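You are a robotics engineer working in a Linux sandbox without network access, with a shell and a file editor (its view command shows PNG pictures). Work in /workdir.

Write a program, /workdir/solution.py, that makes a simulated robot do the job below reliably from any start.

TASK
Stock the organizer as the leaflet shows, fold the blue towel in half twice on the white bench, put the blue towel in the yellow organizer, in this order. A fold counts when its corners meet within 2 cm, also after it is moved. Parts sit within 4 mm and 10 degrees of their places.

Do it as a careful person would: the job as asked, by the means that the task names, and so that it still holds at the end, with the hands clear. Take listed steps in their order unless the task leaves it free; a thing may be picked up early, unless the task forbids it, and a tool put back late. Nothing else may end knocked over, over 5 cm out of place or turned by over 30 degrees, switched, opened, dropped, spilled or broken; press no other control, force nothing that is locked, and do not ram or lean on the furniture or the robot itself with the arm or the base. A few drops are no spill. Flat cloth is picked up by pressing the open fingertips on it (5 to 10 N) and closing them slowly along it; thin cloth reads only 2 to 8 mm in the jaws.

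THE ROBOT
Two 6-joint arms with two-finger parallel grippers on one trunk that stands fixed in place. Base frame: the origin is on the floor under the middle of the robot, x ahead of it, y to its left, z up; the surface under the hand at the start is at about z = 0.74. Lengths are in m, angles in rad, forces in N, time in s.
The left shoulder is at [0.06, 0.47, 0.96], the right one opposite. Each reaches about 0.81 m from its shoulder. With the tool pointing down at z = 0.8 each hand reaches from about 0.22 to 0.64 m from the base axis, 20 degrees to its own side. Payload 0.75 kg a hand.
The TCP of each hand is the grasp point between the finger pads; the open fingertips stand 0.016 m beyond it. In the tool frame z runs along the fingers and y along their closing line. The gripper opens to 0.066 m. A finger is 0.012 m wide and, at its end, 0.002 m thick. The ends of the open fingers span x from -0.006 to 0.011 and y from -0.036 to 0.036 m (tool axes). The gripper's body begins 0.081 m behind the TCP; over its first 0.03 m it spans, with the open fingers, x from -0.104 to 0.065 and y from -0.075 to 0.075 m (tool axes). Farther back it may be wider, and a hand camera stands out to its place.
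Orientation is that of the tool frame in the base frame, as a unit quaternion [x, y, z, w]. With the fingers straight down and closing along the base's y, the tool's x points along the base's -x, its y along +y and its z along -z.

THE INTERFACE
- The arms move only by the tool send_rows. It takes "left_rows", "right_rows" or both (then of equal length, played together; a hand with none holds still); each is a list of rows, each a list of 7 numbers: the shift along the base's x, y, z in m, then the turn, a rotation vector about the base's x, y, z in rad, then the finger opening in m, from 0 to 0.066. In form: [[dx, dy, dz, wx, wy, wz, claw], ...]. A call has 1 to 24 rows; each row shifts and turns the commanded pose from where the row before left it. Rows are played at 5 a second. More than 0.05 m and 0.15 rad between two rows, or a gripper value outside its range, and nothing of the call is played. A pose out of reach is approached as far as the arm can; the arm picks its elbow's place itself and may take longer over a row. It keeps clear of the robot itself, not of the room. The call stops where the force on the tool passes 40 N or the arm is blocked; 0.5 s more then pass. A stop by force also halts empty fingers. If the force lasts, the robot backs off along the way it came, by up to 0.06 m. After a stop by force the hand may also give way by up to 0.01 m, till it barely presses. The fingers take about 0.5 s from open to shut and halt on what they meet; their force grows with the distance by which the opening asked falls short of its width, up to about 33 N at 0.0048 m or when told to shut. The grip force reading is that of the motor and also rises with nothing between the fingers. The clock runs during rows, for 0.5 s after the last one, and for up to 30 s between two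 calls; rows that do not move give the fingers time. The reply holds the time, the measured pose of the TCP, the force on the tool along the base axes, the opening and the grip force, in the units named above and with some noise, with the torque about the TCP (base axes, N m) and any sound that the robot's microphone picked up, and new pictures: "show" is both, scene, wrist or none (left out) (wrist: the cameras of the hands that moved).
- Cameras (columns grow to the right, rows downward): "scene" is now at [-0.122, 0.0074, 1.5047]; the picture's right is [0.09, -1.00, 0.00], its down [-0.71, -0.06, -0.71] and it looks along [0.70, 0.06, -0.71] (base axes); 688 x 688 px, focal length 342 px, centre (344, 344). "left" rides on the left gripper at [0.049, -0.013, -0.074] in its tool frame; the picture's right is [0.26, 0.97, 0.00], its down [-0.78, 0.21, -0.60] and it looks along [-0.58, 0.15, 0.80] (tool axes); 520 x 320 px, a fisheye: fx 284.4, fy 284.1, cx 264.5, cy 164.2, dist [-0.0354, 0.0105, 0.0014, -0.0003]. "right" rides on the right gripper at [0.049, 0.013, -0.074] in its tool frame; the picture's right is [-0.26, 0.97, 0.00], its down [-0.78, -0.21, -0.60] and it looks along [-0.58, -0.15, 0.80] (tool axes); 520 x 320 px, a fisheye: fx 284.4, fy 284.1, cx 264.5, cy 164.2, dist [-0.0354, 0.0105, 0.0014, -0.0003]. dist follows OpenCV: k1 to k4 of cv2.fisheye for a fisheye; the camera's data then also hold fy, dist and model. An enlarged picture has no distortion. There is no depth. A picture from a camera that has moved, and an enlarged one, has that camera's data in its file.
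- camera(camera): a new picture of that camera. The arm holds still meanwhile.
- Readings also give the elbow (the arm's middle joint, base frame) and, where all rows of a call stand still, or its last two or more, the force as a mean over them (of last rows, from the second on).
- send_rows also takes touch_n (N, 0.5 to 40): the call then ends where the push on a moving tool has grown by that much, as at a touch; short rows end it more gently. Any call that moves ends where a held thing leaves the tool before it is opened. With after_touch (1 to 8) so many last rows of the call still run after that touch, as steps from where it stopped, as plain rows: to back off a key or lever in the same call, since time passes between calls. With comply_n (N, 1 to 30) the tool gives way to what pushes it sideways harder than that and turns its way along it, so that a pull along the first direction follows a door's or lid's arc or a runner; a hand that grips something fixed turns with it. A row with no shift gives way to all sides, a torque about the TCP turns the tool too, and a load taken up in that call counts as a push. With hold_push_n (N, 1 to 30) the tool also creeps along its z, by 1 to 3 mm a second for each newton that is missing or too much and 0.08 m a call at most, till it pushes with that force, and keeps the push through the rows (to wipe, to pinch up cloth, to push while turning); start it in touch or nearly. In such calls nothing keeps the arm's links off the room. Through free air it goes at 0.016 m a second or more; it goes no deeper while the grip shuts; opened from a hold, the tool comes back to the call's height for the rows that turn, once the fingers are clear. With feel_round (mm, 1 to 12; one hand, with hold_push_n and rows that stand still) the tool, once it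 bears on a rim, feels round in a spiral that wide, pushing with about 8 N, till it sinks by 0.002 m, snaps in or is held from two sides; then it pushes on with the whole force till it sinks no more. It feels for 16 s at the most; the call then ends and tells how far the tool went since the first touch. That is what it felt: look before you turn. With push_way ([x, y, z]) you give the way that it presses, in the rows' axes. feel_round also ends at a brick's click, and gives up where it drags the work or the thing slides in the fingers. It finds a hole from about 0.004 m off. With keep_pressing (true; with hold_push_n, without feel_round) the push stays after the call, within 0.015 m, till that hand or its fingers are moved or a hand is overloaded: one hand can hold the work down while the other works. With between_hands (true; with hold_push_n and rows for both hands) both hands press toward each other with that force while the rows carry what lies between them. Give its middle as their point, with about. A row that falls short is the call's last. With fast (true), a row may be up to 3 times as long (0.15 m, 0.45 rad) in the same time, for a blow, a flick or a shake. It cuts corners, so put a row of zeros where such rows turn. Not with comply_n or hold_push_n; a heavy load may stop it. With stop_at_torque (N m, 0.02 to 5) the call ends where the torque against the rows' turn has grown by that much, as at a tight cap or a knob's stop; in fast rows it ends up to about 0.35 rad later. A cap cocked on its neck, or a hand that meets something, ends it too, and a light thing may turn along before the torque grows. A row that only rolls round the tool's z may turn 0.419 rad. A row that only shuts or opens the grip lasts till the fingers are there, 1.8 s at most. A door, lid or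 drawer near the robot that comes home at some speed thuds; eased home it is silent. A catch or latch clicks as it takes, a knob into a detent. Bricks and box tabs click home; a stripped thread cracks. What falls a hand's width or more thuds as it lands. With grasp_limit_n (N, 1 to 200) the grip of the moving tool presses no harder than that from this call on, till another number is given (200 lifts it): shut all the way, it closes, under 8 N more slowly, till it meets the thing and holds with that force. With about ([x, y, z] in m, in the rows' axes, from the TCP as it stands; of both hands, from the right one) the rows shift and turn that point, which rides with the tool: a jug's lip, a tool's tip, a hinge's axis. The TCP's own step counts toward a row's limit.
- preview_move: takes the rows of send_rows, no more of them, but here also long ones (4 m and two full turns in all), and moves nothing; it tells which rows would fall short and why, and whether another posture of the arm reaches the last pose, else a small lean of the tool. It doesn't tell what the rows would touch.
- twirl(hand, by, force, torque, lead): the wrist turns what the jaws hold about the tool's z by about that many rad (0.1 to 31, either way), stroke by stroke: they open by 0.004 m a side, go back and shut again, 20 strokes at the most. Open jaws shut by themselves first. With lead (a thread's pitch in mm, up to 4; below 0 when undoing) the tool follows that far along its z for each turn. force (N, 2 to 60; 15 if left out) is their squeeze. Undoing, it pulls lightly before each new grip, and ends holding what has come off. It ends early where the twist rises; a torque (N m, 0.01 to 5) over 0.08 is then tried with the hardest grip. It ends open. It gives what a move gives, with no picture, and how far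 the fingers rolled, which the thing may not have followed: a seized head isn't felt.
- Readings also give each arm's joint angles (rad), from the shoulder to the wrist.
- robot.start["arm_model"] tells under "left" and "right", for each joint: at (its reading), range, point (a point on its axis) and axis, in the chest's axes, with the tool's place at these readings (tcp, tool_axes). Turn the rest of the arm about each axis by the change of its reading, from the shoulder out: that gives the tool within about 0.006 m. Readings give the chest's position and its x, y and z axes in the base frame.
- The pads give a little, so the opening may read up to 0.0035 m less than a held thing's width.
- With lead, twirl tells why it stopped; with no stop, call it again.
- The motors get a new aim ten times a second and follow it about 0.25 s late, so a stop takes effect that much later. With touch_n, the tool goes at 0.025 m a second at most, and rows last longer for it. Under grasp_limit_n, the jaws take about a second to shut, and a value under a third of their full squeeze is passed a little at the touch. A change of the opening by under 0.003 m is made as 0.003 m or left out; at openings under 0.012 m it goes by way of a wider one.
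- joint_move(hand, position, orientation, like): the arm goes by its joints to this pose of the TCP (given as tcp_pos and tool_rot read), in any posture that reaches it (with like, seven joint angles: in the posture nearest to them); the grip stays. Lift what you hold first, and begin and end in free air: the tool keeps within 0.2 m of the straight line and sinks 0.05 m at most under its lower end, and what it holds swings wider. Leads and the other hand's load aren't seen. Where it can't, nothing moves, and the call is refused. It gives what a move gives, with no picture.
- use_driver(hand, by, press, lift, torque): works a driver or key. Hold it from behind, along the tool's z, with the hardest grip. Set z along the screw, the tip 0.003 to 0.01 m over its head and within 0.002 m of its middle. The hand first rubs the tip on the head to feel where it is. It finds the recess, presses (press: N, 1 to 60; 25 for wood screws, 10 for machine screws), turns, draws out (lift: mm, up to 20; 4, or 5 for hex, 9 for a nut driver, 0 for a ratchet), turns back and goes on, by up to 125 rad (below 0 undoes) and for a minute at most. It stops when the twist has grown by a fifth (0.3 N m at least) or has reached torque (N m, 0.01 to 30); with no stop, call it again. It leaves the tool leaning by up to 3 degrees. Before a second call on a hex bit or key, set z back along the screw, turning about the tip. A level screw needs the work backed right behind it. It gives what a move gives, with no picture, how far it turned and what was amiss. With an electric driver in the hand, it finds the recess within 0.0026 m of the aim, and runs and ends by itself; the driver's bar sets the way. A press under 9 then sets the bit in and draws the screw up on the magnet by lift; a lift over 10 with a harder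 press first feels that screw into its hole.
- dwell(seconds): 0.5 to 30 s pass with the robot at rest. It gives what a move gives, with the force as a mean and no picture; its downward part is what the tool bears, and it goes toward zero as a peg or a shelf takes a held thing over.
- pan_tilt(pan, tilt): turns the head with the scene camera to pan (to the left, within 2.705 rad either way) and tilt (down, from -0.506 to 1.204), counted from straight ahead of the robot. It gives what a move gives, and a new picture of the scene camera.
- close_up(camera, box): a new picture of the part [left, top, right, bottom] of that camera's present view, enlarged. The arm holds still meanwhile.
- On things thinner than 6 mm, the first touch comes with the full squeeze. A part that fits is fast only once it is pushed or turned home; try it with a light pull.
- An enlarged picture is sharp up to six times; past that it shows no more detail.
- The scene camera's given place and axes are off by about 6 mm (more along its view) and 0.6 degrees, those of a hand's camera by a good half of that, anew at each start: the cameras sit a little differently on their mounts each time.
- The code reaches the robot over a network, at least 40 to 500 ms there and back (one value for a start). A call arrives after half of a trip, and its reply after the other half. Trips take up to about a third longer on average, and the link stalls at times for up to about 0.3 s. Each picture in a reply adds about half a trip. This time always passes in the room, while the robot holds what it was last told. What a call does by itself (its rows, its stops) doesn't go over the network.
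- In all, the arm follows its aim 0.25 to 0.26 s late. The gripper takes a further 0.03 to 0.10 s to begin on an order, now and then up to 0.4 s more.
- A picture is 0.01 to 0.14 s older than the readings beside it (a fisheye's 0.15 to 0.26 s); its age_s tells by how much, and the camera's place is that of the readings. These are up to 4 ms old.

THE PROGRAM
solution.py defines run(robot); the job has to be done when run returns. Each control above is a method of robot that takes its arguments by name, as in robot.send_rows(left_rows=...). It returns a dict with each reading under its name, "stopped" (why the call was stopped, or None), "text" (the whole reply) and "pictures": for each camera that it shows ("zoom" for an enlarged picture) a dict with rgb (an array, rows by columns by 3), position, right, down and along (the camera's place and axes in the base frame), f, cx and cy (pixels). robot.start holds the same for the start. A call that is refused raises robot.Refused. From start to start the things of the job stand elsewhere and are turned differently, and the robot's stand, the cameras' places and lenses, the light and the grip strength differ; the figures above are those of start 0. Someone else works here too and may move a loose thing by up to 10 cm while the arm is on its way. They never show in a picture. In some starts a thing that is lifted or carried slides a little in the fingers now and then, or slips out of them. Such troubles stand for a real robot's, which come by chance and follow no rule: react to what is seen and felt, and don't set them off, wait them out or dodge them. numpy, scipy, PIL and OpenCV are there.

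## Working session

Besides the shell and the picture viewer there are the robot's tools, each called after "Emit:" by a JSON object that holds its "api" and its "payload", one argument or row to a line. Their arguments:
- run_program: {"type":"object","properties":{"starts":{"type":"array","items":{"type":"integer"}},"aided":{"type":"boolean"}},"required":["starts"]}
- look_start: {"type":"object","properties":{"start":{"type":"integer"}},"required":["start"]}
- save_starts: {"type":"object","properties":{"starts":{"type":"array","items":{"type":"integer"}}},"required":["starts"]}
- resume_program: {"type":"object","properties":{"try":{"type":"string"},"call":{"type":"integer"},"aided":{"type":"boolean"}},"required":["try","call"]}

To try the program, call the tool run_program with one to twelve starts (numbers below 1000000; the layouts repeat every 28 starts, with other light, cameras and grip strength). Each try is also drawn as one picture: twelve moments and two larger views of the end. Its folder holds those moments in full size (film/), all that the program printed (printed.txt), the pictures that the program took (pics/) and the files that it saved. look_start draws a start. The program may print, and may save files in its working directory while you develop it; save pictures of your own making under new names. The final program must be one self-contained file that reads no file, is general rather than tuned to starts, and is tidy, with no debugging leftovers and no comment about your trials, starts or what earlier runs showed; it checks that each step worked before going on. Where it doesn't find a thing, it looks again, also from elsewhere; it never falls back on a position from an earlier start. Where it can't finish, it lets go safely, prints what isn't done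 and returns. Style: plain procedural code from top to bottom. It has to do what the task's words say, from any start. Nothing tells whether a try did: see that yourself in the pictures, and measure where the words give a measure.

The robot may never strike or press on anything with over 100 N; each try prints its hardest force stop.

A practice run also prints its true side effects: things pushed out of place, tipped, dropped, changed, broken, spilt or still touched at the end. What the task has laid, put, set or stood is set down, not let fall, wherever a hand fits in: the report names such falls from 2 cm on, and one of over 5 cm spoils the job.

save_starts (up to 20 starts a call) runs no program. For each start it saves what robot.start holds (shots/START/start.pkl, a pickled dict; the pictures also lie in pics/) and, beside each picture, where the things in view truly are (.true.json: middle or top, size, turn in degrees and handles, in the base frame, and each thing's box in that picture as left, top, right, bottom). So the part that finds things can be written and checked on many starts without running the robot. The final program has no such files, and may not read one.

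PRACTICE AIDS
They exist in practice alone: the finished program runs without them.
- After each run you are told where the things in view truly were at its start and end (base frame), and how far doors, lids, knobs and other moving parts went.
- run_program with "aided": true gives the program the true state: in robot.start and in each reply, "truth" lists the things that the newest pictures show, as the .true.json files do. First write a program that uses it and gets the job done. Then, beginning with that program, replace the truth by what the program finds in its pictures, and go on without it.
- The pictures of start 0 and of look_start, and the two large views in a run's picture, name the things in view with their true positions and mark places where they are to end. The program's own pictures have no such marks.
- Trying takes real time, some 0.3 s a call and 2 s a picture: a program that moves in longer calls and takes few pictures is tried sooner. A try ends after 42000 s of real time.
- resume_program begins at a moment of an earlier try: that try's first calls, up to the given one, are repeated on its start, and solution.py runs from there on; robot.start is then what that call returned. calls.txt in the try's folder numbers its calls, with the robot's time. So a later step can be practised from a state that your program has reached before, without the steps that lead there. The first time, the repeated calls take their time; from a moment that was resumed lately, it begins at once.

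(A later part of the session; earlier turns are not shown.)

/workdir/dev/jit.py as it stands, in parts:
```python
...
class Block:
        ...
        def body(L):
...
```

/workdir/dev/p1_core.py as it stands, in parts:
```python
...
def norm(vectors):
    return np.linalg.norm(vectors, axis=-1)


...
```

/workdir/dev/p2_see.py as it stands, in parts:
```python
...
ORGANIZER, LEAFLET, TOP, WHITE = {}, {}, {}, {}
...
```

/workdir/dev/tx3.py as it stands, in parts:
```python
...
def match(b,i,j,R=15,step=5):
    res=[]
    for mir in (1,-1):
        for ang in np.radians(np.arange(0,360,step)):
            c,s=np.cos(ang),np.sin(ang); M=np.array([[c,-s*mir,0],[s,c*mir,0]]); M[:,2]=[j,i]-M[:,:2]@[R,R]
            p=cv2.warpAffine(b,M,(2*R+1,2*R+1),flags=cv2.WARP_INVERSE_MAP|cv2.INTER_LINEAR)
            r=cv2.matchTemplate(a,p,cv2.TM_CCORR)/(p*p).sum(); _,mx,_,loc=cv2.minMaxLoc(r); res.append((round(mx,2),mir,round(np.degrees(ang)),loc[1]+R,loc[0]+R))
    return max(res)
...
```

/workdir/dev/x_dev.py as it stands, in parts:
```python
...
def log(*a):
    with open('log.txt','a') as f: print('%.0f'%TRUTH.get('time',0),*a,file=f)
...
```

View /workdir/view/a.png

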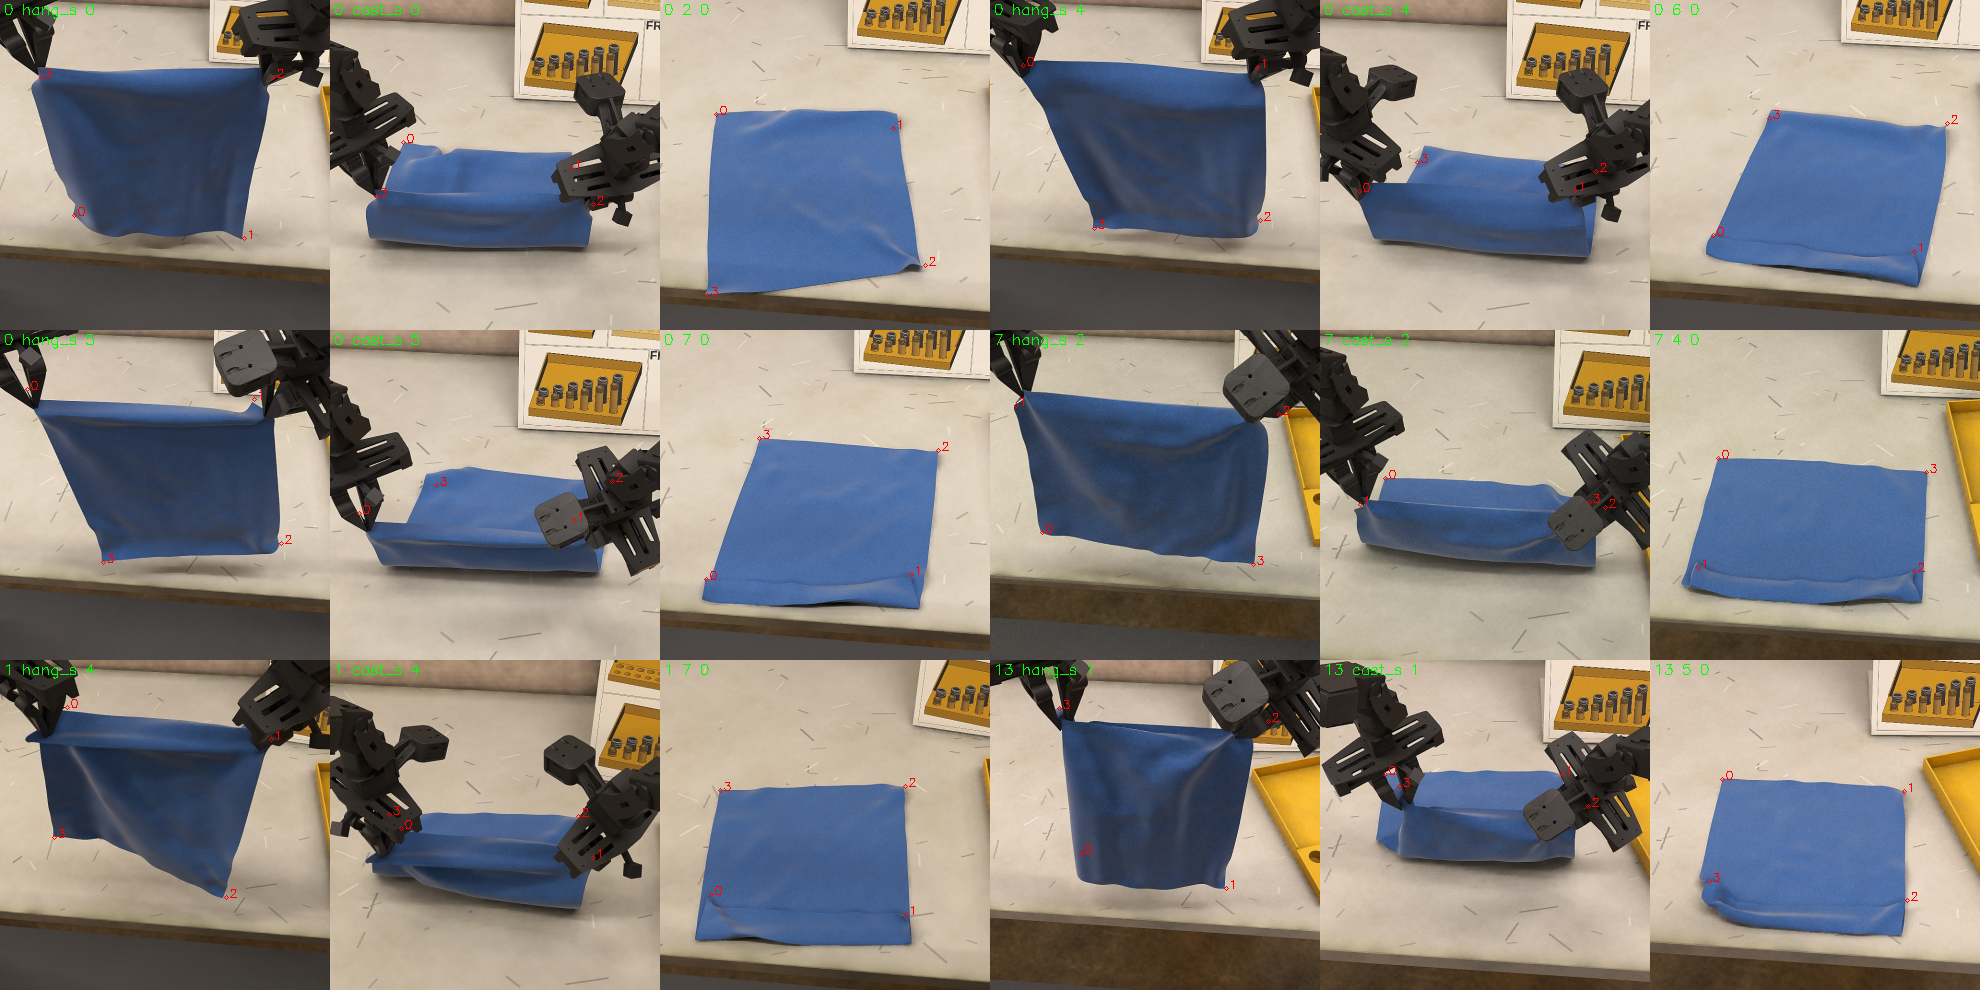

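```bash
cd /workdir; cat > dev/sp.py <<'E'
import sys,re,glob,numpy as np,ast
run=sys.argv[1]
for d in sorted(glob.glob(f'/workdir/runs/{run}_start*'),key=lambda d:int(d.split('start')[-1])):
    L=open(d+'/log.txt').read().split('\n'); cur=None
    for l in L:
        m=re.match(r'\d+ TOP (\d+) (\w+) ?([\d.]*) ([\d.]+) (\[.*\])',l)
        if m:
            C=np.array(ast.literal_eval(m[5])).reshape(4,3)
            if cur and cur.get('cast') is not None:
                r,lf=cur['right'],cur['left']; a,b=cur['C'][r[0]],cur['C'][lf[0]]; e=b-a; body=cur['C'].mean(0)-a; way='R' if e[1]*body[0]-e[0]*body[1]>0 else 'W'
                free=[k for k in range(4) if k not in (r[0],lf[0])]; sides=np.linalg.norm(C-np.roll(C,-1,0),axis=1)-[297,333,297,333]
                print('s%-2s.%-2s'%(d.split('start')[-1],cur['n']),way,'%s c%d%-14s %s c%d%-14s'%(r[2],r[0],r[1],lf[2],lf[0],lf[1]),'tipx',cur['cast'][free,0],'->',m[4],'sides',sides.round().astype(int),'z',C[:,2]-741,'nearx',C[[r[0],lf[0]],0])
            cur=dict(n=m[1],C=C) if m[2]=='pair' else None
        elif cur:
            m=re.search(r'(nip|pinch) (left|right)',l)
            if m: kind=m[1][0]
            m=re.search(r"closed \('(\w+)', [\d.]+, 'c(\d)(\[.*\])'",l)
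            if m: cur[m[1]]=(int(m[2]),m[3],kind)
            m=re.search(r' cast (\[[^]]*\])',l)
            if m: cur['cast']=np.array(ast.literal_eval(m[1])).reshape(4,3)
E
python3 dev/sp.py 080 | tr -s ' '; tail -22 runs/080_start3/log.txt | cut -c1-130 | grep -v "down\|quick"
```

```text
s0 .1 W n c2[-3,-1,15] p c3[10,-2,2] tipx [627 589] -> 0.93 sides [ -5 -76 -14 1] z [ 0 0 12 12] nearx [304 241]
s0 .2 W n c2[0,-4,18] p c1[5,-7,-1] tipx [574 599] -> 0.71 sides [ -85 -94 -3 -102] z [ 1 21 7 0] nearx [292 327]
s0 .3 R n c2[2,-8,17] n c1[-2,-37,5] tipx [557 621] -> 0.83 sides [ -73 -106 -55 -1] z [ 0 6 32 0] nearx [303 318]
s0 .4 W n c2[14,-18,14] p c3[28,-21,22] tipx [607 576] -> 0.64 sides [ -20 -176 -68 -100] z [ 0 13 13 7] nearx [330 316]
s0 .5 W n c1[2,-2,18] n c0[0,-1,14] tipx [571 585] -> 0.83 sides [ -21 -94 -10 -100] z [11 11 12 0] nearx [316 322]
s0 .6 R n c1[22,-3,11] n c0[11,7,18] tipx [625 602] -> 0.88 sides [-19 -96 -3 -62] z [ 6 11 6 0] nearx [326 301]
s0 .7 R n c1[17,-1,15] n c0[14,13,13] tipx [628 638] -> 0.87 sides [-15 -99 -3 -57] z [ 5 14 5 0] nearx [310 295]
s0 .8 W n c2[1,-1,11] n c3[6,-9,0] tipx [555 599] -> 0.84 sides [ -5 -100 -14 -97] z [ 0 0 17 2] nearx [332 313]
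s1 .1 R n c2[-21,10,13] n c1[0,-9,0] tipx [623 580] -> 0.79 sides [ -4 -63 -17 -177] z [ 0 0 10 2] nearx [276 256]
s1 .2 R n c2[-5,-2,10] n c1[-3,-6,-1] tipx [613 574] -> 0.75 sides [ -3 -43 -26 -161] z [ 0 0 19 2] nearx [283 268]
s1 .5 W p c2[-7,-8,9] n c3[-49,-29,9] tipx [578 568] -> 0.81 sides [ -3 -70 -42 -134] z [ 0 10 8 0] nearx [258 330]
s1 .6 W n c1[5,-1,9] p c0[32,16,10] tipx [606 589] -> 0.84 sides [ -29 -86 -1 -125] z [14 16 0 0] nearx [317 329]
s1 .7 R p c1[0,-11,20] p c0[9,-28,31] tipx [617 600] -> 0.79 sides [ -22 -114 -2 -128] z [10 16 0 0] nearx [344 345]
s1 .8 R p c1[14,-14,12] p c0[19,18,-8] tipx [592 621] -> 0.79 sides [ -16 -125 -3 -118] z [ 6 18 0 0] nearx [342 346]
s2 .3 W n c1[33,79,-2] n c2[-6,7,13] tipx [377 355] -> 0.69 sides [ -1 -2 -57 -132] z [0 0 0 0] nearx [548 284]
s2 .4 W n c0[-7,-2,13] n c1[0,-2,11] tipx [529 602] -> 0.89 sides [-20 -65 -17 -50] z [4 0 0 0] nearx [264 242]
s2 .5 W n c0[-7,1,17] p c3[10,-13,-2] tipx [617 550] -> 0.69 sides [-69 -61 -95 -39] z [18 2 0 0] nearx [333 312]
s2 .6 W n c0[13,-14,14] p c1[26,-25,0] tipx [609 568] -> 0.81 sides [-73 -86 -30 -76] z [19 2 0 0] nearx [302 312]
s2 .9 W n c1[-14,43,-4] n c2[-2,4,12] tipx [503 526] -> 0.69 sides [-179 -24 -117 -9] z [ 0 8 14 12] nearx [370 302]
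s2 .10 W n c0[-2,-3,14] n c3[0,2,13] tipx [623 569] -> 0.83 sides [ -61 -4 -102 -37] z [34 5 0 7] nearx [322 300]
s4 .4 R n c1[4,-1,16] p c0[-30,-6,9] tipx [595 657] -> 1.0 sides [ -5 4 -2 -10] z [8 5 0 0] nearx [283 276]
s6 .1 R n c2[1,-8,19] n c0[27,15,4] tipx [528 632] -> 0.56 sides [-80 -58 -13 -3] z [ 0 0 22 0] nearx [362 360]
s6 .2 W n c2[-26,-11,15] n c3[-1,-4,-4] tipx [568 631] -> 0.79 sides [ -7 -126 -16 -132] z [ 0 0 12 2] nearx [360 362]
s6 .5 W n c2[11,-9,17] p c1[9,-14,-5] tipx [637 625] -> 0.67 sides [ -13 -117 -61 -133] z [ 2 -8 -42 0] nearx [324 298]
s7 .1 W n c2[-32,17,3] p c3[25,-10,20] tipx [626 626] -> 0.83 sides [ -4 -21 -24 -113] z [0 1 0 2] nearx [306 355]
s7 .2 R n c2[1,0,3] n c3[19,-64,-3] tipx [618 658] -> 0.93 sides [ -5 -6 -63 -91] z [0 1 9 1] nearx [313 339]
s7 .3 W p c2[-25,-17,7] p c1[18,-13,-1] tipx [610 585] -> 0.84 sides [ -88 -35 -106 -1] z [1 2 7 0] nearx [383 369]
s7 .4 R p c2[4,3,-1] p c1[-4,6,33] tipx [630 631] -> 0.86 sides [-49 -48 -92 1] z [ 1 34 22 0] nearx [356 346]
s7 .5 R p c2[-2,2,30] p c1[-6,8,34] tipx [634 520] -> 0.82 sides [ -53 -74 -121 -9] z [ 1 34 27 0] nearx [341 341]
s7 .6 R p c2[5,6,32] p c1[-4,6,33] tipx [601 497] -> 0.8 sides [ -53 -64 -140 -29] z [ 2 33 28 0] nearx [336 341]
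s7 .7 R p c2[4,6,31] p c1[-5,9,37] tipx [592 511] -> 0.77 sides [ -96 -25 -120 -11] z [ 2 26 26 0] nearx [332 355]
s7 .8 R p c2[-17,-13,23] p c1[-5,6,44] tipx [613 506] -> 0.78 sides [ -66 -18 -118 -10] z [ 1 28 27 0] nearx [339 356]
s7 .9 R p c2[-14,-8,25] p c1[5,2,-8] tipx [618 531] -> 0.78 sides [ -66 -24 -114 -9] z [ 1 2 28 0] nearx [336 357]
s8 .1 R n c2[-4,2,16] n c0[-11,20,24] tipx [509 552] -> 0.48 sides [-30 -41 -22 -20] z [ 8 3 27 0] nearx [292 258]
s8 .5 W n c2[-8,0,18] n c3[1,-1,4] tipx [550 610] -> 0.86 sides [ -5 -58 -21 -82] z [ 0 3 17 2] nearx [319 303]
s8 .10 R p c1[-29,-5,10] n c0[-5,1,18] tipx [632 640] -> 0.96 sides [-19 -17 -17 -29] z [ 2 11 0 0] nearx [255 267]
s8 .13 R p c1[-17,-11,15] p c0[-27,18,12] tipx [607 647] -> 0.95 sides [-26 -19 -16 -18] z [ 6 12 1 0] nearx [284 283]
s9 .1 W n c1[-29,-3,5] p c2[30,-11,31] tipx [664 598] -> 0.8 sides [ -24 -17 -153 2] z [ 0 0 13 1] nearx [339 421]
s9 .9 R n c1[1,-4,19] n c2[75,-41,-7] tipx [681 531] -> 0.78 sides [ -2 -8 -187 -1] z [ 0 2 0 13] nearx [354 450]
s9 .10 W n c1[-3,-3,22] p c0[14,-27,14] tipx [671 667] -> 0.75 sides [ -26 -103 -33 -117] z [14 16 0 0] nearx [413 415]
s9 .11 R p c1[-12,-11,1] p c0[-10,7,31] tipx [643 729] -> 0.77 sides [-50 -85 -22 -6] z [4 2 0 0] nearx [379 348]
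s13.1 R n c2[3,-5,16] n c1[4,8,1] tipx [660 691] -> 0.97 sides [-15 -10 -2 -3] z [ 0 -28 4 0] nearx [345 320]
s13.4 W p c2[-24,-11,17] p c3[11,-23,28] tipx [691 710] -> 0.84 sides [ -3 -103 -31 -95] z [ 0 0 18 34] nearx [425 428]
s13.5 R n c2[26,-16,13] n c3[4,0,-1] tipx [707 699] -> 0.85 sides [ -3 -124 -15 -63] z [ 0 0 5 -2] nearx [414 344]
s13.7 R p c2[3,7,22] n c3[16,15,-5] tipx [739 632] -> 0.84 sides [ -4 -119 -13 -60] z [ 0 0 18 3] nearx [388 403]
s21.6 R n c1[-21,5,3] n c0[1,6,14] tipx [728 615] -> 0.72 sides [ -74 -7 -133 -98] z [ 0 9 11 0] nearx [353 349]
s21.10 W n c3[5,1,22] n c1[-31,30,9] tipx [633 521] -> 0.61 sides [ -5 -146 -49 -64] z [0 3 1 5] nearx [380 441]
s21.11 W n c3[7,2,20] n c0[10,-9,-2] tipx [465 660] -> 0.36 sides [ -65 -114 -17 -114] z [ 3 0 0 27] nearx [361 559]
s23.13 W p c0[-24,0,-1] n c3[-2,-6,-1] tipx [305 395] -> 0.38 sides [-124 -150 -171 -39] z [ 2 0 0 10] nearx [257 406]
242    nip right seen [-3, 1] effort 0.65 c3[63,42,13]
248     closed ('right', 0.0028, 'c3[41,16,8]')
251    nip left seen [-11, -6] effort 0.00 c1[-37,-54,4]
257     closed ('left', 0.0027, 'c1[-30,-49,9]')
257    spread [275] [230] [0.0027, 0.0028]
262      part [230] [14] [ 11.5 -10.1   6.2]
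263      part [245] [15] [11.7 -9.5  7.5]
264      part [258] [13] [12.3 -9.7  6.3]
265      part [271] [13] [ 11.1 -11.2   5.8]
266      part [284] [12] [ 12.1 -12.7   5. ]
267      part [295] [11] [ 10.4 -14.1   3.4]
268      part [305] [10] [ 11.4 -17.1   6.1]
269      part [313] [9] [ 11.9 -21.1   6.4]
270      part [309] [-5] [-9.2 -4.9 -8.5]
271    hang [330, 168, 979, 311, 299, 1061, 154, 196, 884, 281, 78, 1068] [] 
271     tips [273, 335, 1054] [274, 24, 1051]
277    cast [459, 161, 762, 432, 292, 839, 372, 213, 741, 405, 75, 853] [] 
292 GIVEUP the towel is not to be seen
```

```bash
cd /workdir
for s in 4 8 13; do grep -A14 " fold " runs/080_start$s/log.txt | cut -c1-150 | grep -v quick | head -14; done; python3 dev/mm.py 080 6 300 4:5 4:hang1_s 4:landed_s 4:6 4:7 4:8 8:11 8:over_l 8:over_r 8:12 13:2 13:3
```

```text
228 TOP 5 fold 1.0 [276, 300, 749, 283, 8, 746, 620, 19, 741, 599, 313, 741]
233    edge left [1]
233    edge left [7]
233    edge right [0]
233    edge right [-3]
238     down ([2, -2, 0], [-5, -3, 0]) ([0, 2, 0], [10, -7, -1])
244     closed ('left', 0.0019, 'c3[141,13,-6]') ('right', 0.0024, 'c1[-144,-24,3]')
244    middle [5, -18, 7] [2, 16, 3] [0.0, 0.54]
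247    hang1 [419, 303, 780, 400, 13, 778, 412, 7, 778, 423, 298, 791] [] 3-0[4,-5,11] 2-1[12,-6,0]
254    landed [295, 302, 750, 286, 10, 747, 290, 9, 741, 315, 282, 754] [] 3-0[20,-20,4] 1-2[-4,1,6]
264    fit [0.5, 1] ([292, 171, 298, 172], [5, 1, 1, 2], [2], [312, 11])
264 TOP 6 F1 0.51 [325, 306, 747, 314, 12, 748, 317, 11, 741, 343, 288, 745]
264 FOLD1 1-2[-3,1,7] 0-3[-18,18,2] True
516 TOP 11 fold 0.96 [267, 296, 743, 255, 18, 752, 569, -17, 741, 569, 263, 741]
521    edge left [0]
521    edge left [5]
521    edge right [-2]
521    edge right [-2]
526     down ([0, 0, -3], [-2, -2, -4]) ([-1, 0, -2], [4, -3, 7])
529   STOP row 8 (left hand): the held thing left the tool; the commanded pose is  [-1.2, 0.4, 2.8] [8.7, 11.0, 1.7]
532     closed ('left', 0.0, 'c3[136,-26,-6]') ('right', 0.0021, 'c2[129,-52,-1]')
543    fit [0.5, 1] ([285, 294, 293, 328], [7, 4, 15, 8], [8], [258, 12])
543 TOP 12 F1 0.91 [272, 291, 743, 265, 7, 753, 545, -33, 741, 567, 249, 741]
543 FOLD1  False
543 LOOK area 0.90
543    fit [1, 1] ([285, 294, 293, 328], [8, 4, 15, 8], [8], [258, 12])
543 TOP 13 pair 0.45 0.91 [272, 292, 743, 265, 8, 753, 545, -32, 741, 567, 250, 741]
168 TOP 2 fold 0.97 [596, 327, 741, 320, 278, 713, 345, -42, 745, 637, 0, 741]
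173    edge left [-11]
173    edge left [7]
173    edge right [-3]
173    edge right [-3]
178     down ([3, 0, -2], [-3, -9, 0]) ([2, 1, 0], [8, -7, -1])
194   STOP row 2 (left hand): the held thing left the tool; the commanded pose is  [-6.8, 3.1, -1.0] [4.2, 2.1, 0.4]
196     closed ('left', 0.0, 'c0[108,22,-7]') ('right', 0.0022, 'c2[-103,-54,-9]')
202   SLOW 6.6 time: 202.1 | left_tcp_pos: [0.4685, 0.3029, 0.7644] | left_tool_rot: [0.67, 0.742, 0.014, -0.014] | left_wrist_force: [2.0, -1.1, 0.3]
211    fit [0.5, 1] ([330, 239, 327, 277], [5, 6, 8, 11], [8], [397, -52])
211 TOP 3 F1 0.86 [582, 321, 741, 325, 259, 737, 398, -51, 746, 625, -8, 741]
211 FOLD1  False
211 LOOK area 0.85
211    fit [1, 1] ([330, 240, 327, 277], [6, 6, 8, 11], [8], [397, -52])
```

View /workdir/view/a.png

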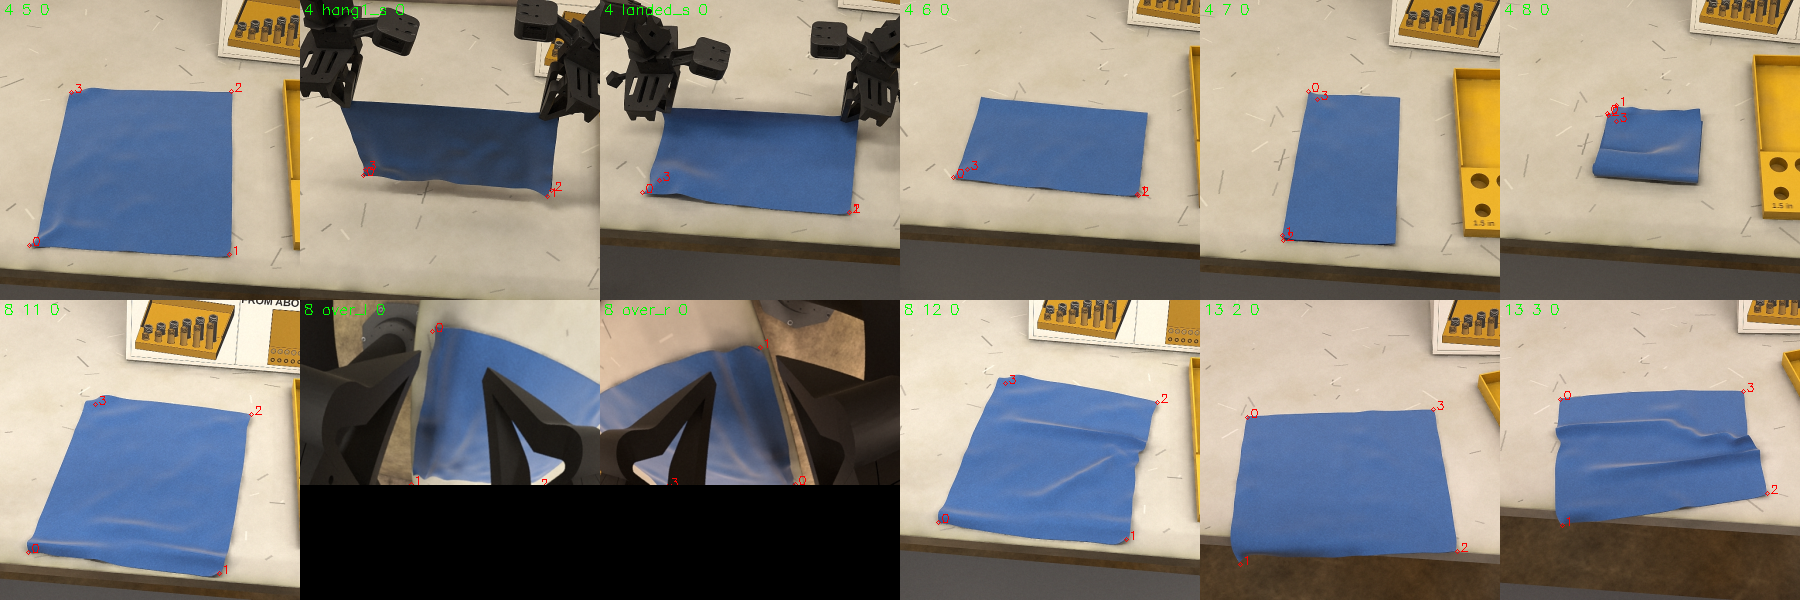

